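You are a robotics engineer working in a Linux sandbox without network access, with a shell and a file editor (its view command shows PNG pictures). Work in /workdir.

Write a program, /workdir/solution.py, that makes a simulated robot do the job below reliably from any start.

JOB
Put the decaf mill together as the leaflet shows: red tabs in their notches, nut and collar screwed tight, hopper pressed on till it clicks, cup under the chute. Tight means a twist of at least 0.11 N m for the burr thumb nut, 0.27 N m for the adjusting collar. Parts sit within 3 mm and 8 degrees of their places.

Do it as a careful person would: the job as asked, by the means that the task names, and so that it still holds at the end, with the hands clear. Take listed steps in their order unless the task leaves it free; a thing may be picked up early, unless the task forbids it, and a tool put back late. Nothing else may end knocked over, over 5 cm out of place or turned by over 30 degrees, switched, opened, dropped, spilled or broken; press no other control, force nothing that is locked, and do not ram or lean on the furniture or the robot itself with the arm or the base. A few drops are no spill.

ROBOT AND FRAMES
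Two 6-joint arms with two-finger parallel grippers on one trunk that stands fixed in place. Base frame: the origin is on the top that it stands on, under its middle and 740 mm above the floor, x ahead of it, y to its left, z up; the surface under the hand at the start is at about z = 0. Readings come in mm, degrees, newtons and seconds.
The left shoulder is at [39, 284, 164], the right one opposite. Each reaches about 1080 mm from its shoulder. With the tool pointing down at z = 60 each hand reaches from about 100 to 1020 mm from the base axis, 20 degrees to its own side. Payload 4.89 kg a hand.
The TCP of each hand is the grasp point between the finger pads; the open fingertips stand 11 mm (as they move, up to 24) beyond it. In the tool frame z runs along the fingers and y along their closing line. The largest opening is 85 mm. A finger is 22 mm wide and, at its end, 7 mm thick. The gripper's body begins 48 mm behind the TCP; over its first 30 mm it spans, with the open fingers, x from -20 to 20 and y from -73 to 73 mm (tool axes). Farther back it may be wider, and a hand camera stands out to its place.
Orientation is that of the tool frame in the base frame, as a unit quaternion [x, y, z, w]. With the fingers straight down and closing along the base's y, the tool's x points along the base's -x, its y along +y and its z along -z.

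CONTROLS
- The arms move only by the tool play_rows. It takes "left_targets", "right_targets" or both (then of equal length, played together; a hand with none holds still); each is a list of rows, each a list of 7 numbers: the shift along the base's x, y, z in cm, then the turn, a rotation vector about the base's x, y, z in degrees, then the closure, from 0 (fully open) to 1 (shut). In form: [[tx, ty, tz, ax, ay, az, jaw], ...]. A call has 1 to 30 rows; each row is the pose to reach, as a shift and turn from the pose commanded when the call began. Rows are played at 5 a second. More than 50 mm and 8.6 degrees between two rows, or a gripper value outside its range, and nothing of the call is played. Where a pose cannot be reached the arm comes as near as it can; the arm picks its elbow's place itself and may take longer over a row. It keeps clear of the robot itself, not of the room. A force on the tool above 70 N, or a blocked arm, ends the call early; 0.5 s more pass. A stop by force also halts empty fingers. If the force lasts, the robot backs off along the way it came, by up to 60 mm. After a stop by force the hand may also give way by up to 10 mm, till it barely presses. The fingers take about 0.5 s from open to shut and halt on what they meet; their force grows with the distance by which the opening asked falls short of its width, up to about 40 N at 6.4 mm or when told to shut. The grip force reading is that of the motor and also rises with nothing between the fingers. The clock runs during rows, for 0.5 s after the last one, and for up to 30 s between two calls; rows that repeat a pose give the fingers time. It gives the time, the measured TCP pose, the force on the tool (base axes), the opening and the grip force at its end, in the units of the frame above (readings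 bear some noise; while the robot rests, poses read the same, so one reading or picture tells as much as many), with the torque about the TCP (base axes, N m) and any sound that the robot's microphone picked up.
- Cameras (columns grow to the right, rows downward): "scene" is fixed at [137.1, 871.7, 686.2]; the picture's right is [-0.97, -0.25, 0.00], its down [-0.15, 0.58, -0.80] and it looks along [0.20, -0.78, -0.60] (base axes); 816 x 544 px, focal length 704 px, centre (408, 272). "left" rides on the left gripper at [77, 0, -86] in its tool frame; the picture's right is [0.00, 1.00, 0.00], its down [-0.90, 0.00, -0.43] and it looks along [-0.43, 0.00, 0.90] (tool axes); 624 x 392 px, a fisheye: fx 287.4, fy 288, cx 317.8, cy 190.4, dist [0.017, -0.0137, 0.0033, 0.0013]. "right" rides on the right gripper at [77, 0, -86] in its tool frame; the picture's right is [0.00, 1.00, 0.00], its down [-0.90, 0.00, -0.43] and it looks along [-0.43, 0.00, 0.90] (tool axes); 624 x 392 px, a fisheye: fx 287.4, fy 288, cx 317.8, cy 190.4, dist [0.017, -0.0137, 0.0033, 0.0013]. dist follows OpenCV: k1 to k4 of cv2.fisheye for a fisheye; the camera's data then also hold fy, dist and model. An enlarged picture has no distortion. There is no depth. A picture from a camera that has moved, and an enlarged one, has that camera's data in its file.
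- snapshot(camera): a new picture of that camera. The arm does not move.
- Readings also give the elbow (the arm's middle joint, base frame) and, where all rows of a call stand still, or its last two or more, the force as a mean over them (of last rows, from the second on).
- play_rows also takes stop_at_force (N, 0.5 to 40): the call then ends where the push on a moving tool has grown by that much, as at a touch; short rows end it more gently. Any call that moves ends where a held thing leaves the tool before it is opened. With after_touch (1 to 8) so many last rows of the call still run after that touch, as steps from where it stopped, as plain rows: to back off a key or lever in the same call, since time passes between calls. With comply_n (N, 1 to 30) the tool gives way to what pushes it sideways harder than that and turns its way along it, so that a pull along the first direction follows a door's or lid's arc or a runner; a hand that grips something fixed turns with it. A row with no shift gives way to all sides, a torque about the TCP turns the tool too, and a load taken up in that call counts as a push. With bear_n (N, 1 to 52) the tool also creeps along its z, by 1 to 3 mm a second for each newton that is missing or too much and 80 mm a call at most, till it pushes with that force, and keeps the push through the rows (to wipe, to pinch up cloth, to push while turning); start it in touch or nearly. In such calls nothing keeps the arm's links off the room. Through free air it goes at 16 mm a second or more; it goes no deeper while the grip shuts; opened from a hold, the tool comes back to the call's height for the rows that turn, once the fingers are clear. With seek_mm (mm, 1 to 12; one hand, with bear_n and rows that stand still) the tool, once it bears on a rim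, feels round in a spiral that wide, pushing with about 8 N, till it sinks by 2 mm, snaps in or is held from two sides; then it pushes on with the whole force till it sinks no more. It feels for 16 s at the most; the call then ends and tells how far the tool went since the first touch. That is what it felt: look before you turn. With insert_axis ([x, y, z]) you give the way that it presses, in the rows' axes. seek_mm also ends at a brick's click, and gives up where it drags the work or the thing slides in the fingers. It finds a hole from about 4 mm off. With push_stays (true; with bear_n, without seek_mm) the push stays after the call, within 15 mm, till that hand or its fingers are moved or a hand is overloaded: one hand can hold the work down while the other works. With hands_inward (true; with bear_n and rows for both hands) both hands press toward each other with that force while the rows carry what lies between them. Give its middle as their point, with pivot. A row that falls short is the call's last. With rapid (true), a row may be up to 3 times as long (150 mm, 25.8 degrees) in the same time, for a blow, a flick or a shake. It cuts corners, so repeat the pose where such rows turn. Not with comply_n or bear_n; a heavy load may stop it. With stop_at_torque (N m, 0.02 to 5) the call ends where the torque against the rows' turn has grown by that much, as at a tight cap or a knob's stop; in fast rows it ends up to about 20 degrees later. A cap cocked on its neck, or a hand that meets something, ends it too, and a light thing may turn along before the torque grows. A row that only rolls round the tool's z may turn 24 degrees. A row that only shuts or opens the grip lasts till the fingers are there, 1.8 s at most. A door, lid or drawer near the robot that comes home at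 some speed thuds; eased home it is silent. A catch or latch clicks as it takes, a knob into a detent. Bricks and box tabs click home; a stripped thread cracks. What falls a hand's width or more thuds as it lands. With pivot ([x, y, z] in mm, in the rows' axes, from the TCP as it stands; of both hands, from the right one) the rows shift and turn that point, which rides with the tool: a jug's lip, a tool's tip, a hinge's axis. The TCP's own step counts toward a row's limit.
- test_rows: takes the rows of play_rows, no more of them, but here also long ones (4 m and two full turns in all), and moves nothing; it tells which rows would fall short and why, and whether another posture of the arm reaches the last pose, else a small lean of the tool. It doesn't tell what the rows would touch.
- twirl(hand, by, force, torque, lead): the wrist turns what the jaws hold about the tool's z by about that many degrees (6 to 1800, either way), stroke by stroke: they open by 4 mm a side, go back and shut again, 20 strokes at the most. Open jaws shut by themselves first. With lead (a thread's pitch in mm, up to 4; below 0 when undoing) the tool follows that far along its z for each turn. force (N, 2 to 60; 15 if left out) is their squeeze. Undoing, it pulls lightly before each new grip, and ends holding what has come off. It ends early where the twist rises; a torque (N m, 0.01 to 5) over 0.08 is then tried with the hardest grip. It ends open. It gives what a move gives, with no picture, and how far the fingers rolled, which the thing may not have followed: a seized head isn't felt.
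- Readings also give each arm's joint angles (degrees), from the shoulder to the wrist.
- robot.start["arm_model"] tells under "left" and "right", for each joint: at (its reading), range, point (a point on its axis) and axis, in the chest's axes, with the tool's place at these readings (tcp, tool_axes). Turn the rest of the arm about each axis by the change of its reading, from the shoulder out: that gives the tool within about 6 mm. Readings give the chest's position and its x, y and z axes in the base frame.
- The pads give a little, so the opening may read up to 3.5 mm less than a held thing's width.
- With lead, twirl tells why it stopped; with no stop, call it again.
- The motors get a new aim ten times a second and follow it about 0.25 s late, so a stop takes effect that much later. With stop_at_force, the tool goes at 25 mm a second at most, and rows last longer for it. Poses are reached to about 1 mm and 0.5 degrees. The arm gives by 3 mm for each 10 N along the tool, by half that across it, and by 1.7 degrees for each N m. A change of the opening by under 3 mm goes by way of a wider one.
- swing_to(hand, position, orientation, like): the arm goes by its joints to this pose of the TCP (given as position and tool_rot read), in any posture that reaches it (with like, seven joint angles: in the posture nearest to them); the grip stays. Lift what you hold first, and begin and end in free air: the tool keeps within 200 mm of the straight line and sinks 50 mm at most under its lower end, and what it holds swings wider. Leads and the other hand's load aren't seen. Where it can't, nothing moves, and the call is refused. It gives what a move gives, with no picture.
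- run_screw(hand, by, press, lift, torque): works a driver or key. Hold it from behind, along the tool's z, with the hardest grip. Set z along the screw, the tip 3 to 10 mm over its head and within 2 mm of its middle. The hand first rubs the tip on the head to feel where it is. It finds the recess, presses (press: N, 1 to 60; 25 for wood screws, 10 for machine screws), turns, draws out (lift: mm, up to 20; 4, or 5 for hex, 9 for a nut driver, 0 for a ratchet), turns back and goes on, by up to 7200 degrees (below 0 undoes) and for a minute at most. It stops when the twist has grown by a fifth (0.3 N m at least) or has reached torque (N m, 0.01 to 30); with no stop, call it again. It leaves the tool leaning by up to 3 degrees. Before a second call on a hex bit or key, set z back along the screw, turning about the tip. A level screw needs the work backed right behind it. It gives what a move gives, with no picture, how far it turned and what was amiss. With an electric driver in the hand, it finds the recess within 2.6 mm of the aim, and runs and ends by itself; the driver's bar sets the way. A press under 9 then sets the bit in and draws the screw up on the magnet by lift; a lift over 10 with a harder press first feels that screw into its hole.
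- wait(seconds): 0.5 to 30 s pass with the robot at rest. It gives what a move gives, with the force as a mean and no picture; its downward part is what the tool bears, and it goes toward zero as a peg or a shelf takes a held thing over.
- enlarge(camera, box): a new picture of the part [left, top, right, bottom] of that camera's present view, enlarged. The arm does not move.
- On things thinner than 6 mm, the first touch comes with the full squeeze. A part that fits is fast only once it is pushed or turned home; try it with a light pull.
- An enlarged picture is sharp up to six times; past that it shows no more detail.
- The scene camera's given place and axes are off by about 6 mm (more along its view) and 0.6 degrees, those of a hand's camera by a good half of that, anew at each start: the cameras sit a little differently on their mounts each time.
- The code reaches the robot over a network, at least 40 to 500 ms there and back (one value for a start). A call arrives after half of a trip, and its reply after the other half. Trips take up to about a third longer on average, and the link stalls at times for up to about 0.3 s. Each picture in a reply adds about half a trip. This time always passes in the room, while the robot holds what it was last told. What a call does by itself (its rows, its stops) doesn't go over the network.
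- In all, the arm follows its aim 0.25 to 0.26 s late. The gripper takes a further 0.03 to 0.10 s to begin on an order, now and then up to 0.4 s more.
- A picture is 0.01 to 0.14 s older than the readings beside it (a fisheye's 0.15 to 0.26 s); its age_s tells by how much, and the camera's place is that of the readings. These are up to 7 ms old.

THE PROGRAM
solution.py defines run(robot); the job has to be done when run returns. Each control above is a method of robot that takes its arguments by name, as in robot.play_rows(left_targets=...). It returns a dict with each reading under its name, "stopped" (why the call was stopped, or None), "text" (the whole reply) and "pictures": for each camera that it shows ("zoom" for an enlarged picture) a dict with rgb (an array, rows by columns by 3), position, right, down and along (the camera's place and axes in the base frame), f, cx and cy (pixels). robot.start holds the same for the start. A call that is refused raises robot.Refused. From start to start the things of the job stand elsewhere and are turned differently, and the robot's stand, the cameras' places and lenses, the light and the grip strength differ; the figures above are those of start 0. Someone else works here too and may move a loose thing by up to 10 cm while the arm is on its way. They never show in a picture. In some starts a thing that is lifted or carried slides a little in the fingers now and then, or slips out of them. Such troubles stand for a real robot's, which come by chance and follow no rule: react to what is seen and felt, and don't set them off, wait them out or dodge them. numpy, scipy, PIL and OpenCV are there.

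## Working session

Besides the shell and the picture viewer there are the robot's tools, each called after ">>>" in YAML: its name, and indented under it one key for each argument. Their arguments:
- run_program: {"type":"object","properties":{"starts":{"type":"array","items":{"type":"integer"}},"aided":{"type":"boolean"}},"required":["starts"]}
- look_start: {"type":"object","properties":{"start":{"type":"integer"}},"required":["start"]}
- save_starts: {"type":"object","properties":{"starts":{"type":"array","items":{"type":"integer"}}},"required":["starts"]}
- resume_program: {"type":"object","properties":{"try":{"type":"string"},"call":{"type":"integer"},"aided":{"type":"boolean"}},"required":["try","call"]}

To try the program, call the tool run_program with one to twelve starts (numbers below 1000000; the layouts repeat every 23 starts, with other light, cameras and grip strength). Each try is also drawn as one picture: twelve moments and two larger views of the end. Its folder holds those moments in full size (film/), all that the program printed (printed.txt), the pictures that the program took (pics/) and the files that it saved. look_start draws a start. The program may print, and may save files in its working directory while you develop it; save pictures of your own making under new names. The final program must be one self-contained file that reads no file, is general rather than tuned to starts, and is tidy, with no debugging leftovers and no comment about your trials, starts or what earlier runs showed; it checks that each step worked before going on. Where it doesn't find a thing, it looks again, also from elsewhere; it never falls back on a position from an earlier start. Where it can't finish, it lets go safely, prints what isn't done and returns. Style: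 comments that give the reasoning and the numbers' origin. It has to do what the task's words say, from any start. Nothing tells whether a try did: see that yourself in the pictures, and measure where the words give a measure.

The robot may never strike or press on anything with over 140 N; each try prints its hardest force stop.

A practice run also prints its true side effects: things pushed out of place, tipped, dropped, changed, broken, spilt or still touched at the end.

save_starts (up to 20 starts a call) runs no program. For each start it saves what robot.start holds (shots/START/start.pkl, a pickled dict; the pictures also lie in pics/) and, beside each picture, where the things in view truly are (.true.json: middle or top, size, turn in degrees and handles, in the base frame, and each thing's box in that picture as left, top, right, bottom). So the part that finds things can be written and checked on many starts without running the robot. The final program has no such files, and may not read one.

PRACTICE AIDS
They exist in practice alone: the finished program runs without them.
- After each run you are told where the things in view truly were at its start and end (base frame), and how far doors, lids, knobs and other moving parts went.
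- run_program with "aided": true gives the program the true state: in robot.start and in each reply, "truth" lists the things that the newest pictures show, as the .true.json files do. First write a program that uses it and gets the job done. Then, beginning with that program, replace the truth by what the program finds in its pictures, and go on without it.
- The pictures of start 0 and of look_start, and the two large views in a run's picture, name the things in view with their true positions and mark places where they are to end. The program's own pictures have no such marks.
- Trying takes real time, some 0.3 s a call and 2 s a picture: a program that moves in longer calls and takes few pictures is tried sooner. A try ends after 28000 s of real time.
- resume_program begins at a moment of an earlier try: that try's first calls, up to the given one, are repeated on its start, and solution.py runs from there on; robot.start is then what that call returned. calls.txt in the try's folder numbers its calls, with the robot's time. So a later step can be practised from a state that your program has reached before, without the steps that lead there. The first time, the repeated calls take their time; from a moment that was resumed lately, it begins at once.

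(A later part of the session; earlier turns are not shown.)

```bash
cd /workdir && sed -n 1,400p solution.py
```

```text
"""Puts the decaf mill together in the leaflet's order: grounds sweeper, cone burr, thumb nut, ring
burr, collar, seal, hopper, lid and cup.

The hand cameras find all things by their edges. Those are known, so two pictures place a part
to half a millimetre, once the cameras' mounts have been measured on the mill itself. The rest
is by touch and ear: how deep a part sinks, the twist of a thread, the hopper's click.

Lengths are in mm, angles in degrees, forces in newtons.
"""

import contextlib
import itertools
import re

import cv2
import numpy as np
from scipy.spatial.transform import Rotation

HANDS = ("left", "right")
X, Y, Z = np.eye(3)
DOWN = np.diag([-1.0, 1.0, -1.0])  # fingers down, closing along y, camera on the robot's side


class Trouble(Exception):
    """A step did not work out. The message says what was seen or felt."""


class NoWay(Trouble):
    """No clear path was found; nothing has moved."""


class Crowded(Trouble):
    """There is no room for a hand round a part."""


class Unseen(Trouble):
    """A search from all sides has not found a thing."""


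def other(hand):
    return HANDS[hand == "left"]


def norm(v):
    return float(np.linalg.norm(v))


def unit(v):
    return np.asarray(v, float) / (np.linalg.norm(v, axis=-1, keepdims=True) + 1e-12)


def turn(vector):
    """Rotation matrix of a rotation vector in degrees."""
    return cv2.Rodrigues(np.radians(np.asarray(vector, float)))[0]


def turn_of(matrix):
    """Rotation vector, in degrees, of a rotation matrix."""
    return Rotation.from_matrix(matrix).as_rotvec(degrees=True)


def swing(a, b):
    """The shortest rotation that takes direction a to direction b."""
    a, b = unit(a), unit(b)
    axis = np.cross(a, b)
    if norm(axis) < 1e-9:
        return np.eye(3) if a @ b > 0 else turn(180 * unit(np.cross(a, [0.3, 0.5, 0.8])))
    return turn(unit(axis) * np.degrees(np.arctan2(norm(axis), a @ b)))


def angle(a, b):
    return float(np.degrees(np.arccos(np.clip(unit(a) @ unit(b), -1, 1))))


def wrap(degrees, period=360):
    return (degrees + period / 2) % period - period / 2


def heading(v):
    return float(np.degrees(np.arctan2(v[1], v[0])))


def circle(radius, z, count, start=0.0):
    a = np.linspace(0, 2 * np.pi, count, endpoint=False) + start
    return np.column_stack([radius * np.cos(a), radius * np.sin(a), np.full(count, z)])


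class Pose:
    """A rigid placement: `a @ b` chains two, `a(points)` maps points."""

    def __init__(self, p=(0, 0, 0), R=None):
        self.p = np.array(p, float)
        self.R = np.eye(3) if R is None else np.array(R, float)

    def __matmul__(self, inner):
        return Pose(self(inner.p), self.R @ inner.R)

    def __call__(self, points):
        return np.asarray(points, float) @ self.R.T + self.p

    def inverse(self):
        return Pose(-self.p @ self.R, self.R.T)

    def shifted(self, by):
        return Pose(self.p + by, self.R)

    def turned(self, rotation, about):
        return Pose(about + rotation @ (self.p - about), rotation @ self.R)

    def toward(self, goal, share):
        return Pose(self.p + share * (goal.p - self.p), turn(share * turn_of(goal.R @ self.R.T)) @ self.R)

    @property
    def axis(self):
        return self.R[:, 2]


# ---------------------------------------------------------------------------------------------
# Shapes. All sizes are in mm, measured on enlarged pictures of the parts; z = 0 is the foot.
# ---------------------------------------------------------------------------------------------

class Shape:
    """Turned sections, plus straight edges and boxes, with the edges that they show to an eye.

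    sections: outlines of (radius, z) corners, which hide what lies behind them
    rims:     circles (radius, z) that show as edges
    walls:    (radius, z, radius, z) of cylinders and cones whose outline shows
    lines:    straight edges, as two points;  boxes: (low corner, high corner), which hide too"""

    GRID = 0.25

    def __init__(self, sections=(), rims=(), walls=(), lines=(), boxes=()):
        self.sections, self.rims, self.walls = list(sections), list(rims), list(walls)
        self.lines, self.boxes = list(lines), [np.array(b, float) for b in boxes]
        self.corners = np.array([c for s in self.sections for c in s] + self.rims or [(0, 0)], float)
        self.radius, self.height = self.corners.max(axis=0)
        self.hull = np.vstack([circle(radius, z, 24) for radius, z in self.corners])
        # The least share of its edges that a true match shows; clear plastic has faint ones.
        self.clear = 0.35 if self.sections or self.lines else 0.17
        solid = np.zeros((int(self.height / self.GRID) + 6, int(self.radius / self.GRID) + 4), np.uint8)
        for section in self.sections:
            cv2.fillPoly(solid, [np.round(np.array(section) / self.GRID + [0, 2]).astype(np.int32)], 1)
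        self.solid = cv2.erode(solid, np.ones((5, 5), np.uint8)) > 0  # so that no edge hides itself
        points, tangents = [], []
        for number, (radius, z) in enumerate(self.rims):
            points.append(circle(radius, z, int(24 + 2 * radius), start=number))
            tangents.append(np.cross(Z, points[-1]) / radius)
        for ends in self.lines:
            points.append(self._along(*np.array(ends, float)))
            tangents.append(np.tile(unit(np.subtract(ends[1], ends[0])), (len(points[-1]), 1)))
        self.fixed = np.vstack(points), np.vstack(tangents)
        self.span = np.linalg.norm(self.fixed[0] - Z * self.height / 2, axis=1).max()

    @staticmethod
    def _along(a, b):
        count = int(np.clip(norm(b - a) / 2, 3, 24))
        return a + (b - a) * (np.arange(count)[:, None] + 0.5) / count

    def hides(self, points, eye):
        """Which points (in the shape's frame) lie behind the shape."""
        hidden = hidden_by(self.boxes, points, eye)
        if self.sections and len(points):
            rays = unit(eye - points)
            # March along each ray through the ball that holds the sections.
            low = min(z for section in self.sections for _, z in section)
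            middle, size = Z * (low + self.height) / 2, np.hypot(self.radius, (self.height - low) / 2)
            nearest = np.sum((middle - points) * rays, axis=1)
            way = np.maximum(nearest - size, 0.4)[:, None] + np.arange(0, 2 * size, 0.9)
            x, y, z = (points[:, k, None] + way * rays[:, k, None] for k in range(3))
            rows = np.clip(z / self.GRID + 2.5, 0, self.solid.shape[0] - 1).astype(int)
            columns = np.minimum(np.hypot(x, y) / self.GRID + 0.5, self.solid.shape[1] - 1).astype(int)
            hidden |= self.solid[rows, columns].any(axis=1)
        return hidden

    def edges(self, eye, most=9999):
        """Points and tangents of all the edges that an eye (in the shape's frame) sees."""
        points, tangents = ([part] for part in self.fixed)
        out, bearing = np.hypot(eye[0], eye[1]) + 1e-6, np.arctan2(eye[1], eye[0])
        for r0, z0, r1, z1 in self.walls:
            # A cone's outline is where the ray from the eye touches it.
            cosine = (r0 + (r1 - r0) / (z1 - z0) * (eye[2] - z0)) / out
            for a in bearing + np.arccos(cosine) * np.array([-1, 1]) if abs(cosine) < 0.95 else ():
                radial = np.array([np.cos(a), np.sin(a), 0])
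                ends = r0 * radial + z0 * Z, r1 * radial + z1 * Z
                points.append(self._along(*ends))
                tangents.append(np.tile(unit(ends[1] - ends[0]), (len(points[-1]), 1)))
        total = sum(map(len, points))
        some = np.linspace(0, total - 1, min(total, most)).astype(int)
        points, tangents = np.vstack(points)[some], np.vstack(tangents)[some]
        endways = np.abs(np.sum(unit(eye - points) * tangents, axis=1)) > 0.97
        keep = ~self.hides(points, eye) & ~endways
        return points[keep], tangents[keep]

    def resting(self, axis):
        """Its pose when it lies on z = 0 with its axis this way and its middle over the origin."""
        radii, heights = self.corners.T
        lowest = np.min(heights * axis[2] - radii * np.hypot(axis[0], axis[1]))
        return Pose([*(-axis[:2] * self.height / 2), -lowest], swing(Z, axis))


def tip_reach(gap):
    """How far the fingertips stand beyond the TCP at an opening (found by touching the table)."""
    return float(np.interp(gap, [0, 17, 34, 51, 68.7, 85], [24.0, 24.1, 22.8, 20.5, 16.5, 10.8]))


def finger_boxes(gap):
    """The pads, their backs, the links and the palm, in the tool frame, a little too large."""
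    tip, inner = tip_reach(gap), gap / 2
    boxes = [((-20, -40, -80), (20, 40, -46))]
    for side in (-1, 1):
        for half, y0, y1, z0, z1 in ((11.5, inner - 0.3, inner + 8, tip - 39, tip + 0.7),
                                     (9, inner, inner + 14, tip - 45, tip - 5),
                                     (20, min(inner, inner / 2 + 7), inner + 32, -48, tip - 36),
                                     (20, min(inner, 14), inner + 32, -60, -48)):
            boxes.append(((-half, min(side * y0, side * y1), z0), (half, max(side * y0, side * y1), z1)))
    return np.array(boxes, float)


def tube(inner, outer, z0, z1):
    return [(inner, z0), (outer, z0), (outer, z1), (inner, z1)]


class Part:
    """shape:  as it stands on the table, the way up that it is fitted
    skin:   a circle (radius, z) within it, where its colour is read
    colour: its lightness and warmth against the table's (see `tone`), and their spreads
    grip:   height of the fingertips above its foot, and the opening that it then reads
    entry:  height of its foot above the table where it meets the close fit that guides it
    seat:   height of its foot above the table once it is on the mill"""

    def __init__(self, title, shape, skin, colour, grip, entry, seat):
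        self.title, self.shape, self.entry, self.seat = title, shape, entry, seat
        self.skin = circle(*skin, count=10)
        self.tone, self.tone_spread = np.reshape(colour, (2, 2))
        self.tips, self.width = grip
        self.middle = Z * shape.height / 2
        outline = shape.rims + [end for wall in shape.walls for end in (wall[:2], wall[2:])]
        widest = [z for radius, z in outline if radius > shape.radius - 1.2]
        self.waist = Z * (min(widest) + max(widest)) / 2  # the middle of its widest band


PARTS = {  # in the leaflet's order
    "sweeper": Part("grounds sweeper", Shape(
        [tube(4.3, 21.5, 0, 2.6), tube(4.3, 8, 0, 13.7)],
        [(21.6, 0.8), (21.6, 2.3), (8, 13.5), (4.35, 13.7), (5.5, 0)], [(8, 6, 8, 13.5)]),
        skin=(14, 1.5), colour=(0, -0.13, 0.25, 0.06), grip=(7.5, 15.7), entry=167, seat=125),
    "cone": Part("cone burr", Shape(
        [[(4.3, 0), (15, 0), (14, 9.5), (8.7, 18), (4.3, 18)]],
        [(15.1, 0.3), (8.7, 18), (4.35, 18), (4.35, 0)], [(15.1, 0, 14, 9.5), (14, 9.5, 8.7, 18)]),
        skin=(9, 7), colour=(-0.6, -0.18, 0.3, 0.09), grip=(3, 28), entry=167, seat=139),
    "nut": Part("burr thumb nut", Shape(
        [[(4.2, 0), (9.4, 0), (9.4, 11), (8, 13.2), (4, 14.4), (0, 14.6), (0, 11), (4.2, 11)]],
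        [(9.4, 0.1), (9.1, 10.9), (7.9, 13.2), (4.3, 0)], [(9.4, 0, 9.4, 11)]),
        skin=(5, 7), colour=(-0.25, 0.55, 0.4, 0.15), grip=(3.5, 18.4), entry=167, seat=157),
    "ring": Part("ring burr", Shape(
        [tube(17, 22.4, 0, 35.6), tube(17, 27.4, 5.6, 10.7)],
        [(22.3, 35.2), (16.9, 35.6), (27.4, 10.6), (27.4, 5.8), (22.3, 0.4), (16.9, 0)], [(22.4, 11, 22.4, 35)]),
        skin=(20, 20), colour=(-0.96, -0.15, 0.3, 0.1), grip=(18, 43.6), entry=136, seat=131),
    "collar": Part("adjusting collar", Shape(
        [tube(28.3, 29.9, 0, 17.6), tube(23, 29.9, 13.7, 17.6)],
        [(29.9, 17.4), (23, 17.5), (29.9, 0.3), (23, 13.7), (28.3, 0)], [(29.9, 0, 29.9, 17.4)]),
        skin=(27, 16), colour=(-0.05, -0.15, 0.45, 0.09), grip=(6, 59.4), entry=153, seat=129),
    "seal": Part("hopper seal", Shape(
        [tube(22.7, 27.5, 1, 8), tube(23.6, 26.6, 0, 9)],
        [(27.6, 7.8), (27.6, 0.8), (26.8, 9), (23.6, 9.1), (22.9, 1)], [(27.6, 1, 27.6, 8)]),
        skin=(24.6, 5), colour=(-0.5, 0.82, 0.35, 0.22), grip=(2.5, 53.5), entry=167, seat=147),
    "hopper": Part("small hopper", Shape(  # clear plastic: it hides nothing
        [], [(39.9, 71.7), (37.1, 71.6), (39.9, 37.8), (37.1, 37.8), (23.1, 13.7), (25.8, 0), (23.1, 0.3)],
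        [(39.9, 38, 39.9, 72), (25.8, 14, 39.9, 38), (25.8, 0, 25.8, 14)]),
        skin=(31, 27), colour=(-0.55, 0.1, 0.2, 0.1), grip=(50, 79.5), entry=167, seat=156),
    "lid": Part("small hopper lid", Shape(
        [tube(0, 36, 0, 7), tube(0, 41, 6.7, 9.2), tube(0, 11, 7, 26.5)],
        [(41.1, 9.1), (41.1, 7.4), (11, 25.6), (36, 0.5)], [(11, 9.5, 11, 25.6)]),
        skin=(25, 7), colour=(-0.9, -0.19, 0.35, 0.07), grip=(13, 22.4), entry=228, seat=221),
    "cup": Part("grounds cup", Shape(
        [tube(25.6, 27, 0, 55), tube(0, 27, 0, 1.6)],
        [(26.9, 55), (25.9, 55), (27.1, 1.6), (25.6, 1.6), (25.7, 0)], [(27.1, 1.5, 27.1, 55)]),
        skin=(26, 30), colour=(-0.42, -0.11, 0.28, 0.12), grip=(30, 53.2), entry=20, seat=14),
}
TAB = (27.5, 3.0, 17)  # the ring's two red tabs, on its y axis: radius, height, width in degrees

# The mill's frame: origin on the table under the shaft, x toward the chute, notches on the y axis.
PLATE, BODY = ((-60, -54.3, 0), (128, 54.3, 14)), ((-55, -50, 0), (45, 50, 125))
CHUTE = ((40, -13, 83), (77, 13, 121))
OUTLINE = Shape(  # the edges of plate and chute; those of the body are rounded
    lines=[((x, -48, z), (x, 48, z)) for x in (-60, 128) for z in (1, 13.2)]
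    + [((x, s * 54.3, z), (x + 86, s * 54.3, z)) for x in (-54, 36) for s in (-1, 1) for z in (1, 13.2)]
    + [((46, s * 12.7, 119), (75.5, s * 12.7, 98)) for s in (-1, 1)] + [((75.5, -12, 98), (75.5, 12, 98))],
    boxes=[np.add(box, [[0.5, 0.5, 0], [-0.5, -0.5, -1]]) for box in (PLATE, BODY)])
HOLDER = 82.0  # from the shaft to the middle of the cup's place, within a half-round ridge
RIDGE = 6  # its height; it leaves the cup 1.6 mm of play
# The plate's edges round the cup's place, seen from there.
APRON = Shape(lines=[((46, -48, z), (46, 48, z)) for z in (-13, -0.8)]
              + [((-36, s * 54.3, z), (40, s * 54.3, z)) for s in (-1, 1) for z in (-13, -0.8)],
              boxes=[((-140, -53.8, -13.5), (45.5, 53.8, -1))] + [np.subtract(box, (HOLDER, 0, 14)) for box in (BODY, CHUTE)])


def mill_shape(fitted=(), outline=False):
    """The burr seat and shaft with the parts now on them; with `outline` also plate and chute."""
    sections = [tube(23, 28, 124.8, 136.1), [(0, 125), (4, 125), (4, 165.8), (2.8, 167), (0, 167)]]
    rims, walls = [(23, 136.1), (27.95, 136.1), (2.85, 167), (28, 124.8)], [(4, 135, 4, 155)]
    lines = [((x, s * 23.2, 136.1), (x, s * 27.2, 136.1)) for x in (-5, 5) for s in (-1, 1)]
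    for part in (PARTS[name] for name in fitted if name != "cup"):
        sections += [np.add(section, (0, part.seat)) for section in part.shape.sections]
        rims += [(radius, z + part.seat) for radius, z in part.shape.rims]
        walls += [np.add(wall, (0, part.seat, 0, part.seat)) for wall in part.shape.walls]
    return Shape(sections, rims, walls, lines + OUTLINE.lines * outline, OUTLINE.boxes)


# The boards that most parts lie on, and the leaflet: an easel whose face, with its printed grid,
# leans back at 59 degrees from the middle of its lower edge.
BOARD_BOX = ((-125, -105, 0), (125, 105, 8))
BOARD = Shape(lines=[((s * 125, -100, 7), (s * 125, 100, 7)) for s in (-1, 1)]
              + [((-120, s * 105, 7), (120, s * 105, 7)) for s in (-1, 1)])
FACE, FACE_BOX = Pose(R=turn(-59 * Y)), ((0, -212, -165), (308, 212, 3))
LEAFLET = Shape(lines=[FACE([(up, -202, 0), (up, 202, 0)]) for up in (0, 8, 95, 183, 271)]
                + [FACE([(8, y, 0), (271, y, 0)]) for y in (-210, -202, -101, 0, 101, 202, 210)])


# ---------------------------------------------------------------------------------------------
# Seeing: the edges of a shape are laid over enlarged pictures and moved till they match.
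# ---------------------------------------------------------------------------------------------

def camera_pose(data):
    axes = np.column_stack([data["right"], data["down"], data["along"]])
    return Pose(data["position"], Rotation.from_matrix(axes).as_matrix())


class Picture:
    """An enlarged picture of a hand camera: a plain pinhole view."""

    def __init__(self, data, hand, mounts, tool, gap):
        self.hand, self.mounts, self.tool, self.gap = hand, mounts, tool, gap
        self.stated = camera_pose(data)
        self.f = data["f"]
        self.centre = np.array([data["cx"], data["cy"]]) - 0.5  # array indices count pixel middles
        self.rgb = np.asarray(data["rgb"])[..., :3]
        self.size = np.array(self.rgb.shape[1::-1])
        self.open = np.ones(self.rgb.shape[:2], np.uint8)  # 0 where known things block the view
        self.shed()

    def shed(self):
        """Drop what has been worked out from it, which takes ten times its own memory."""
        self._slopes, self.fields = (None, None), {}

    def blank(self, points):
        """Leave out of searches the part of the picture that these points span."""
        pixels, depth = self.project(points)
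        if np.any(depth > 20):
            cv2.fillConvexPoly(self.open, cv2.convexHull(np.clip(pixels[depth > 20], -9000, 9000).astype(np.int32)), 0)
        self.shed()

    @property
    def eye(self):
        return self.stated @ self.mounts[self.hand]

    def project(self, points):
        """Pixels and depths of points of the base frame."""
        q = self.eye.inverse()(points)
        depth = np.maximum(q[..., 2], 1.0)
        return self.centre + self.f * q[..., :2] / depth[..., None], depth

    def shows(self, points, margin=4):
        pixels, depth = self.project(points)
        inside = (depth > 30) & np.all((pixels > margin) & (pixels < self.size - margin), axis=-1)
        local = self.tool.inverse()
        return inside & ~hidden_by(finger_boxes(self.gap), local(points), local(self.eye.p))

    def colours(self, points):
        return sample(self.rgb, self.project(points)[0]).astype(float)

    def slopes(self, sigma):
        """Gradients (x and y of each colour), scaled so that a clean edge reads as its step.

        They are of the logarithm, so that edges count alike on black and on white parts and in
        any light; the 25 added keeps the grain of the darkest pixels from counting."""
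        soft = cv2.GaussianBlur(np.log(self.rgb.astype(np.float32) + 25), (0, 0), sigma)
        return [cv2.Sobel(soft, -1, 1 - k, k, scale=np.hypot(sigma, 1.0) * np.sqrt(2 * np.pi) / 8) for k in (0, 1)]

    def contrast(self, pixels, normals, blur):
        """How strong an edge runs square to `normals` at `pixels`; slanting ones count less."""
        sigma = 2 ** (round(2 * np.log2(max(blur, 1.0))) / 2)
        if self._slopes[0] != sigma:  # they are large: keep one set, as integers
            self._slopes = sigma, [(4096 * slope).astype(np.int16) for slope in self.slopes(sigma)]
        gx, gy = (sample(slope, pixels) / np.float32(4096) for slope in self._slopes[1])
        nx, ny = (normals[..., k, None].astype(np.float32) for k in (0, 1))
        across = np.sqrt(np.mean((gx * nx + gy * ny) ** 2, axis=-1))
        along = np.sqrt(np.mean((gy * nx - gx * ny) ** 2, axis=-1))
        return np.maximum(across - 0.7 * along, 0)


def sample(image, pixels):
    flat = np.asarray(pixels, np.float32).reshape(-1, 2)
    rows = np.resize(flat, (-(-len(flat) // 512) or 1, 512, 2))  # remap wants a 2-D map
    values = cv2.remap(image, rows, None, cv2.INTER_LINEAR, borderMode=cv2.BORDER_REPLICATE)
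    return values.reshape(-1, *image.shape[2:])[:len(flat)].reshape(np.shape(pixels)[:-1] + image.shape[2:])


def hidden_by(boxes, points, eye):
    """Which points have one of the boxes (low corner, high corner) between them and the eye."""
```

```bash
cd /workdir && sed -n 400,800p solution.py
```

```text
    """Which points have one of the boxes (low corner, high corner) between them and the eye."""
    hidden = np.zeros(np.shape(points)[:-1], bool)
    rays = eye - points
    rays = np.where(np.abs(rays) < 1e-6, 1e-6, rays)
    for low, high in boxes:
        a, b = (low - points) / rays, (high - points) / rays
        enter, leave = np.minimum(a, b).max(axis=-1), np.maximum(a, b).min(axis=-1)
        hidden |= (leave > np.maximum(enter, 0)) & (enter < 1)
    return hidden


def visible_edges(picture, shape, pose, covers=()):
    """The shape's edge points that the picture shows: their places and their normals in pixels."""
    eye = picture.eye.p
    points, tangents = shape.edges(pose.inverse()(eye))
    points, tangents = pose(points), tangents @ pose.R.T
    keep = picture.shows(points)
    for cover, place in covers:
        keep &= ~cover.hides(place.inverse()(points), place.inverse()(eye))
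    points, tangents = points[keep], tangents[keep]
    along = unit(picture.project(points + 0.1 * tangents)[0] - picture.project(points)[0])
    return points, along[:, ::-1] * [1, -1]


FAINT = 0.06  # an edge of this contrast (6 % in brightness) counts half


class Match:
    """For each visible edge point of a shape, the three best picture edges within `reach` mm."""

    def __init__(self, picture, shape, pose, reach, covers=()):
        self.picture, self.sure = picture, False
        points, self.normals = visible_edges(picture, shape, pose, covers)
        self.local = pose.inverse()(points)
        self.pixels, depth = picture.project(points)
        self.grain = float(np.mean(depth)) / picture.f if len(depth) else 1.0  # mm a pixel
        span = max(reach / self.grain, 2.5)
        steps = np.linspace(-span, span, 21)
        across = self.normals[:, None]
        strength = np.zeros((0, len(steps)))
        if len(points):
            strength = picture.contrast(self.pixels[:, None] + steps[:, None] * across, across, span / 7)
        before, here, after = strength[:, :-2], strength[:, 1:-1], strength[:, 2:]
        peaks = np.where((here > before) & (here >= after), here, 0)
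        between = 0.5 * (after - before) / np.maximum(2 * here - before - after, 1e-6)
        places = steps[1:-1] + np.clip(between, -1, 1) * (steps[1] - steps[0])
        best = np.argsort(-peaks, axis=1)[:, :3]
        peaks = np.take_along_axis(peaks, best, 1)
        self.offsets = np.take_along_axis(places, best, 1)
        self.trust = peaks ** 2 / (peaks ** 2 + FAINT ** 2) * np.sqrt(peaks / (peaks[:, :1] + 1e-6))

    def misfit(self, pose, slack):
        """Each point's way (mm) to its likeliest edge, the weight of that, and how it moves."""
        points = pose(self.local)
        pixels, depth = self.picture.project(points)
        moved = np.sum((pixels - self.pixels) * self.normals, axis=1)
        gaps = (self.offsets - moved[:, None]) * self.grain
        width = np.inf if self.sure else max(slack, 0.8 * self.grain)
        weights = self.trust * np.exp(-0.5 * (gaps / width) ** 2)
        rows, best = np.arange(len(gaps)), weights.argmax(axis=1)
        outward = np.sum((pixels - self.picture.centre) * self.normals, axis=1) / self.picture.f
        slope = np.column_stack([self.normals, -outward]) @ self.picture.eye.R.T
        slope *= (self.grain * self.picture.f / depth)[:, None]
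        return gaps[rows, best], weights[rows, best], points, slope

    def settled(self, pose):
        """Keep only the edges that `pose` matches, and hold to them however the pose changes."""
        gaps, weights, points, _ = self.misfit(pose, 0.2)
        self.pixels, self.sure = self.picture.project(points)[0], True
        self.offsets, self.trust = gaps[:, None] / self.grain, weights[:, None]
        return self


class Fit:
    """A fitted pose, and the share of the shape's edges that the pictures bear out."""

    def __init__(self, shape, pose, matches):
        self.pose, self.matches = pose, matches
        shares = np.concatenate([m.misfit(pose, 0.25)[1] for m in matches])
        self.support = float(shares.sum() / (len(shares) + 5))
        self.merit = float(np.sum(shares - 1.15 * shape.clear))  # to rank poses by: missing edges cost


def improve(matches, pose, prior, spread, slack, with_mount=False):
    """One Gauss-Newton step. `spread` is how far the pose may be off `prior` beforehand: mm along
    its own x, y, z, then degrees about them. With `with_mount` the camera's mount is fitted too;
    the task says that it is off by some 3 mm, more along the view, and 0.35 degrees."""
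    mounts, hand = matches[0].picture.mounts, matches[0].picture.hand
    stiffness = 1 / np.array([*spread, 2.5, 2.5, 6, 0.35, 0.35, 0.35], float) ** 2
    off = [(pose.p - prior.p) @ pose.R, turn_of(prior.R.T @ pose.R), mounts[hand].p, turn_of(mounts[hand].R)]
    normal, pull = np.diag(stiffness), -stiffness * np.concatenate(off)
    for match in matches:
        gaps, weights, points, slope = match.misfit(pose, slack)
        rows = np.hstack([sign * way @ frame.R for frame, sign in ((pose, 1), (match.picture.eye, -with_mount))
                          for way in (slope, np.radians(np.cross(points - frame.p, slope)))])
        # Neighbouring points err alike: a picture is worth about 60 independent ones.
        weights = weights * min(1, 60 / max(len(gaps), 1)) / max(slack, match.grain) ** 2
        normal += rows.T @ (rows * weights[:, None])
        pull += rows.T @ (gaps * weights)
    step = np.linalg.solve(normal, pull)
    if with_mount:
        mounts[hand] = mounts[hand] @ Pose(step[6:9], turn(step[9:]))
    return pose @ Pose(step[:3], turn(step[3:6]))


def fit(pictures, shape, pose, spread, reaches=(2.4, 1.2, 0.6), covers=(), prior=None):
    """Robust least squares from `pose`, searching ever nearer to the edges."""
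    prior = prior or pose
    for reach in reaches:
        matches = [Match(p, shape, pose, reach, covers) for p in pictures]
        for slack in reach * np.array([0.6, 0.5, 0.4, 0.3, 0.3]):
            pose = improve(matches, pose, prior, spread, slack)
    return Fit(shape, pose, matches)


NO_EDGE = np.array([128, 128, 0], np.float32)  # fields are kept as bytes: 127 times the value, plus this


def edge_field(picture, blur):
    """Edge directions as doubled-angle vectors of length 0 to 1, spread over `blur` pixels, and
    a third layer that is 0 where the view is blocked. Clutter cancels out in such a field."""
    level = int(round(2 * np.log2(max(blur, 1.5))))
    if 0 not in picture.fields:
        gx, gy = picture.slopes(1.4)
        strength = np.mean(gx * gx + gy * gy, axis=-1, keepdims=True) + FAINT ** 2
        sharp = np.dstack([np.mean(gx * gx - gy * gy, axis=-1), np.mean(2 * gx * gy, axis=-1)]) / strength
        picture.fields[0] = sharp.astype(np.float16)
    if level not in picture.fields:
        sigma, open_ = 2 ** (level / 2), picture.open[..., None].astype(np.float32)
        field = cv2.GaussianBlur(picture.fields[0] * open_, (0, 0), sigma) * np.float32(np.hypot(1, sigma / 1.5))
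        field /= np.sqrt(0.5 + np.sum(field ** 2, axis=-1, keepdims=True))
        picture.fields[level] = np.round(127 * np.dstack([field * open_, open_]) + NO_EDGE).astype(np.uint8)
    return picture.fields[level]


def scan(pictures, shape, R, places, slack):
    """How well (-1 to 1) the pictures bear out the shape, turned by R, at each of many places."""
    total, seen = np.zeros((2, len(places)))
    tiles = (places[:, :2] - places[:, :2].min(axis=0)) // 170 @ [1, 100]
    for picture in pictures:
        eye = picture.eye
        pixels, depths = picture.project(places + R[:, 2] * shape.height / 2)
        spare = 0.7 * shape.span * picture.f / depths[:, None]
        in_view = np.all((pixels > -spare) & (pixels < picture.size + spare), axis=1) & (depths > 60)
        for tile in np.unique(tiles[in_view]):  # within a tile the shape looks much the same
            here = np.flatnonzero(in_view & (tiles == tile))
            pose = eye.inverse() @ Pose(places[here].mean(axis=0), R)  # in the camera's frame
            points, tangents = shape.edges(pose.inverse().p, 72)
            if len(points) < 8:
                continue
            points, tangents = pose(points), tangents @ pose.R.T
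            tx, ty = unit(tangents[:, :2] * points[:, 2:] - points[:, :2] * tangents[:, 2:]).T
            shifts = (eye.inverse()(places[here]) - pose.p).astype(np.float32)
            x, y, z = (shifts[:, k, None] + points[:, k].astype(np.float32) for k in range(3))
            scale, centre = np.float32(picture.f) / np.maximum(z, 30), picture.centre.astype(np.float32)
            field = edge_field(picture, slack * picture.f / np.median(depths[in_view]))
            read = cv2.remap(field, x * scale + centre[0], y * scale + centre[1], cv2.INTER_LINEAR,
                             borderValue=NO_EDGE.tolist())
            weights = np.zeros((len(points), 3, 2), np.float32)
            weights[:, 0, 0], weights[:, 1, 0], weights[:, 2, 1] = ty * ty - tx * tx, -2 * tx * ty, 1
            sums = read.reshape(len(here), -1).astype(np.float32) @ weights.reshape(-1, 2) - NO_EDGE @ weights.sum(axis=0)
            sums /= 127 * len(points)
            total[here] += sums[:, 0]
            seen[here] += sums[:, 1]
    return total / (seen + 0.4)  # what is hardly in view cannot score high


def grid(middle, reach, step):
    """Places on a level grid, up to `reach` (one number, or one for x and one for y) from the middle."""
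    xs, ys = (step * np.arange(-(r // step), r // step + 1) for r in np.broadcast_to(reach, 2))
    return np.array([(x, y, 0) for x in xs for y in ys], float) + middle


def directions(tilts, apart):
    """Unit vectors at these angles from the vertical, some `apart` degrees from each other."""
    return [axis for tilt in np.radians(tilts)
            for axis in circle(np.sin(tilt), np.cos(tilt), max(round(360 * np.sin(tilt) / apart), 1))]


def spun(yaws):
    return [Pose(R=turn(yaw * Z)) for yaw in yaws]


def best_places(pictures, shape, stances, places, slack, count=1, apart=20, bonus=None):
    """Scores and poses of the best matches of a shape, put in each stance (a pose) at each place.

    They are `apart` in mm, a right angle between the axes counting as 40 mm; `bonus` adds to a score."""
    stances, scores, spots, found = list(stances), [], [], []
    for stance in stances:
        edges = scan(pictures, shape, stance.R, places + stance.p, slack)
        top = np.argsort(-edges)[:len(places) // 30 + 5]
        scores.append(edges[top] + (bonus(stance.R, places[top] + stance.p) if bonus else 0))
        spots.append(places[top])
    scores, spots, axes = np.array(scores), np.array(spots), np.array([[28 * stance.axis] for stance in stances])
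    while len(found) < count and scores.max() > -9:
        row, k = np.unravel_index(scores.argmax(), scores.shape)
        found.append((float(scores[row, k]), stances[row].shifted(spots[row, k])))
        scores[np.hypot(np.linalg.norm((spots - spots[row, k])[..., :2], axis=-1),
                        np.linalg.norm(axes - axes[row], axis=-1)) < apart] = -9
    return found


def pin_down(pictures, shape, pose, covers):
    """From a match that is some 2 mm and 7 degrees off to a close fit."""
    middle = pose(Z * shape.height / 2)
    stances = [pose.turned(pose.R @ swing(Z, axis) @ pose.R.T, middle) for axis in directions((0, 3.5, 7), 3.6)]
    cube = np.vstack([grid(z * Z, 2.1, 1) for z in (-1.5, 0, 1.5)])
    return fit(pictures, shape, best_places(pictures, shape, stances, cube, 0.65)[0][1], [2, 2, 2, 5, 5, 0.01],
               covers=covers)


def tone(rgb):
    """Lightness and warmth (red against blue), as logarithms: a camera's cast only shifts them."""
    logs = np.log(np.asarray(rgb, np.float32) + 25)
    return np.stack([logs.mean(axis=-1), logs[..., 0] - logs[..., 2]], axis=-1)


# ---------------------------------------------------------------------------------------------
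# The arms' geometry. The robot keeps clear of itself but not of the room, so paths are checked
# here. Lengths are those of robot.start["arm_model"]; the right arm mirrors the left one.
# Joints: base, shoulder, elbow, three of the wrist.
# ---------------------------------------------------------------------------------------------

BASE = np.array([60.0, 420.0, 164.0])
UPPER_ARM, FOREARM, WRIST, HAND = 425.0, 392.0, 100.0, 242.0
UPPER_ARM_SIDE, FOREARM_SIDE, WRIST_SIDE = 138.0, 7.0, 134.0  # offsets from the base axis
MIRROR = {"left": np.array([1.0, 1, 1]), "right": np.array([1.0, -1, 1])}
# The joints' ranges less 5 degrees; the middle wrist joint also keeps off its singular 0.
LOWEST = np.array([-165.0, -90, 12, -61, 18, -170])
HIGHEST = np.array([165.0, 107, 159, 268, 162, 170])


def links(joints):
    """For rows of joint angles of a left arm: its sideways axis, joint centres and tool frames."""
    q = np.radians(np.atleast_2d(joints)).T[:, :, None]
    ahead = np.cos(q[0]) * X - np.sin(q[0]) * Y
    side = np.sin(q[0]) * X + np.cos(q[0]) * Y

    def leaning(a):
        return np.sin(a) * ahead + np.cos(a) * Z

    elbow = BASE + UPPER_ARM * leaning(q[1])
    wrist = elbow + FOREARM * leaning(q[1] + q[2])
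    pitch = q[1] + q[2] - q[3] + np.pi / 2
    neck = leaning(pitch)
    palm = wrist - WRIST_SIDE * side + WRIST * neck
    z = np.sin(q[4]) * leaning(pitch + np.pi / 2) - np.cos(q[4]) * side
    x = -np.cos(q[5]) * neck + np.sin(q[5]) * np.cross(z, neck)
    return side, elbow, wrist, palm, palm + HAND * z, np.stack([x, np.cross(z, x), z], axis=-1)


def tool_at(hand, joints):
    place, axes = (part[0] for part in links(joints)[-2:])
    flip = MIRROR[hand]
    return Pose(place * flip, flip[:, None] * axes * flip)


def joints_for(hand, tool):
    """Joint angles for a tool pose, in the posture that the arms start in; None if out of reach."""
    flip = MIRROR[hand]
    x, _, z = (flip[:, None] * tool.R * flip).T
    palm = tool.p * flip - HAND * z - BASE
    out = np.hypot(palm[0], palm[1])
    if out < WRIST_SIDE + 5:
        return None
    pan = np.arctan2(palm[1], palm[0]) + np.arcsin(WRIST_SIDE / out)
    ahead, side = np.array([np.cos(pan), np.sin(pan), 0]), np.array([-np.sin(pan), np.cos(pan), 0])
    neck = unit(np.cross(z, side))
    r, h = (palm - WRIST * neck) @ ahead, (palm - WRIST * neck) @ Z
    cosine = (r * r + h * h - UPPER_ARM ** 2 - FOREARM ** 2) / (2 * UPPER_ARM * FOREARM)
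    if abs(cosine) > 1:
        return None
    bend = np.arccos(cosine)
    lean = np.arctan2(r, h) - np.arctan2(FOREARM * np.sin(bend), UPPER_ARM + FOREARM * cosine)
    pitch = np.arctan2(neck @ ahead, neck @ Z)
    q = np.degrees([-pan, lean, bend, lean + bend - pitch + np.pi / 2, np.arccos(np.clip(-z @ side, -1, 1)),
                    np.arctan2(x @ np.cross(z, neck), -x @ neck)])
    q[0], q[3] = wrap(q[0]), wrap(q[3] - 104) + 104
    return q if np.all((q >= LOWEST) & (q <= HIGHEST)) else None


def hand_balls(gap):
    """Balls (x, y, z, radius) in the tool frame that fill the gripper and its camera."""
    tip, inner = tip_reach(gap), gap / 2
    balls = [(0, 0, -140, 41), (0, 0, -112, 40), (78, 0, -92, 23), (50, 0, -108, 14), (-36, 0, -100, 22),
             (0, 0, -68, 21)]
    for s in (-1, 1):
        balls += [(x, s * (inner + 3.5), tip - z, 3.6) for x in (-7.5, 0, 7.5) for z in (3.5, 10, 18)]
        balls += [(x, s * (inner + 7), tip - z, 7.2) for x in (-4, 4) for z in (13, 24, 34)]
        balls += [(x, s * (inner + 8), tip - 46, 11) for x in (-9, 9)]
        balls += [(0, s * (inner + 19), tip - 50, 13), (0, s * (47 + gap / 8), tip - 72, 15),
                  (0, s * (52 + gap / 12), -84, 15), (0, s * 22, -72, 22)]
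    return np.array(balls, float)


def part_balls(name, pose):
    """Two rings of balls that fill a part."""
    shape = PARTS[name].shape
    size = min(shape.radius, shape.height / 2, 12)
    centres = np.vstack([circle(shape.radius - size, z, 10) for z in (size, shape.height - size)])
    return np.column_stack([pose(centres), np.full(len(centres), 1.3 * size)])


def arm_balls(hand, joints, carried):
    """Balls that fill the arm: centres (rows of joints, balls, 3), radii, and each one's link.

    Links: 0 shoulder, 1 upper arm, 2 elbow and forearm, 3 wrist, 4 what the tool frame carries."""
    side, elbow, wrist, palm, tcp, axes = links(joints)
    base, z = BASE + 0 * side, axes[:, :, 2]
    neck = wrist - WRIST_SIDE * side
    rods = ((0, base - 120 * Z, base + 10 * Z, 64, 4),
            (0, base - 40 * side, base - 150 * side, 63, 4),
            (1, base - UPPER_ARM_SIDE * side, elbow - UPPER_ARM_SIDE * side, 56, 10),
            (2, elbow - 150 * side, elbow - 10 * side, 63, 4),
            (2, elbow - FOREARM_SIDE * side, wrist - FOREARM_SIDE * side, 45, 10),
            (3, wrist + 12 * side, neck, 44, 4),
            (3, neck - 0.2 * (palm - neck), palm, 44, 4),
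            (3, palm - 20 * z, palm + 70 * z, 43, 3))
    centres = [a[:, None] + (b - a)[:, None] * np.linspace(0, 1, n)[:, None] for _, a, b, _, n in rods]
    centres.append(tcp[:, None] + np.einsum("nij,bj->nbi", axes, carried[:, :3] * MIRROR[hand]))
    radii = np.concatenate([[r] * n for *_, r, n in rods] + [carried[:, 3]])
    link = np.concatenate([[k] * n for k, *_, n in rods] + [[4] * len(carried)])
    return np.concatenate(centres, axis=1) * MIRROR[hand], radii, link


class Block:
    """An obstacle: a box between two corners or, with a `bore`, the tube that fits in it."""

    def __init__(self, pose, low, high, bore=None):
        self.local = (pose @ Pose(np.add(low, high) / 2)).inverse()
        self.half, self.bore = np.subtract(high, low) / 2, bore

    def distance(self, points):
        """How far points are outside of it; below zero within."""
        local = self.local(points)
        q = np.abs(local) - self.half
        if self.bore is not None:
            radius = np.hypot(local[..., 0], local[..., 1])
            q = np.stack([radius - self.half[0], self.bore - radius, q[..., 2]], axis=-1)
        return np.linalg.norm(np.maximum(q, 0), axis=-1) + np.minimum(q.max(axis=-1), 0)


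def drum(pose, radius, top, foot=0, bore=-np.inf):
    return Block(pose, (-radius, -radius, foot), (radius, radius, top), bore)


# The camera mast on the trunk: foot, bracket, leaning pole and head.
MAST = [drum(Pose(), 52, 95),
        Block(Pose(), (-105, -29, 85), (70, 29, 116)),
        drum(Pose((5, 0, 110), turn(-12.5 * Y)), 22, 720),
        Block(Pose(), (-200, -70, 780), (-60, 70, 950))]
FEET = [drum(Pose((60, side * 420, 0)), 76, 40) for side in (-1, 1)]


class Rig:
    """The robot's controls, in poses of the base frame, with paths kept clear of the room."""

    ROOMY = 14  # mm kept from everything on the way; long moves end up to 3 mm off
    SHY = 18  # and so much more from the big links, or the robot's own guard stops the arm short
    DRAWN_IN = np.array([0.0, -25, 100, 75, 90, 0])  # joint angles of an arm at rest

    def __init__(self, robot):
        self.robot, self.now = robot, robot.start
        self.jaw = {hand: float(np.clip(1 - self.gap(hand) / 85, 0, 1)) for hand in HANDS}
        self.held = dict.fromkeys(HANDS)  # a part's name and its pose in the tool frame
        self.room = {}  # name: list of Blocks
        self.floor, self.wall = 0.0, np.inf  # the wrist and hand stay above this height, and short of this x
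        self.mounts = {hand: Pose() for hand in HANDS}  # true camera, seen from the stated one
        self.lens = {hand: robot.start["pictures"][hand] for hand in HANDS}
        self.camera = {hand: self.tool(hand).inverse() @ camera_pose(self.lens[hand]) for hand in HANDS}
        self.random = np.random.default_rng(0)
        self.at_rest = True
        self.latched = False  # by ear: the hopper snaps as its catch takes, and pops as it lets go

    # --- readings

    def tool(self, hand):
        return Pose(self.now[hand + "_position"], Rotation.from_quat(self.now[hand + "_tool_rot"]).as_matrix())

    def joints(self, hand):
        return np.delete(np.array(self.now[hand + "_joint angles"], float), 2)  # the third is a dummy

    def gap(self, hand):
        return float(self.now[hand + "_finger_gap"])

    def force(self, hand):
        return np.array(self.now[hand + "_force"], float)

    def call(self, control, **arguments):
        """Work a control; gives the reason for a stop, or None."""
        try:
            self.now = getattr(self.robot, control)(**arguments)
        except self.robot.Refused as refusal:
            raise Trouble(f"{control} was refused: {refusal}") from refusal
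        self.at_rest = control == "wait"
        for sound in re.findall("snap|pop", str(self.now.get("heard"))):
            self.latched = sound == "snap"
        if "left the tool" in (self.now["stopped"] or ""):
            raise Trouble("it slipped out of the fingers")
        return self.now["stopped"]
```

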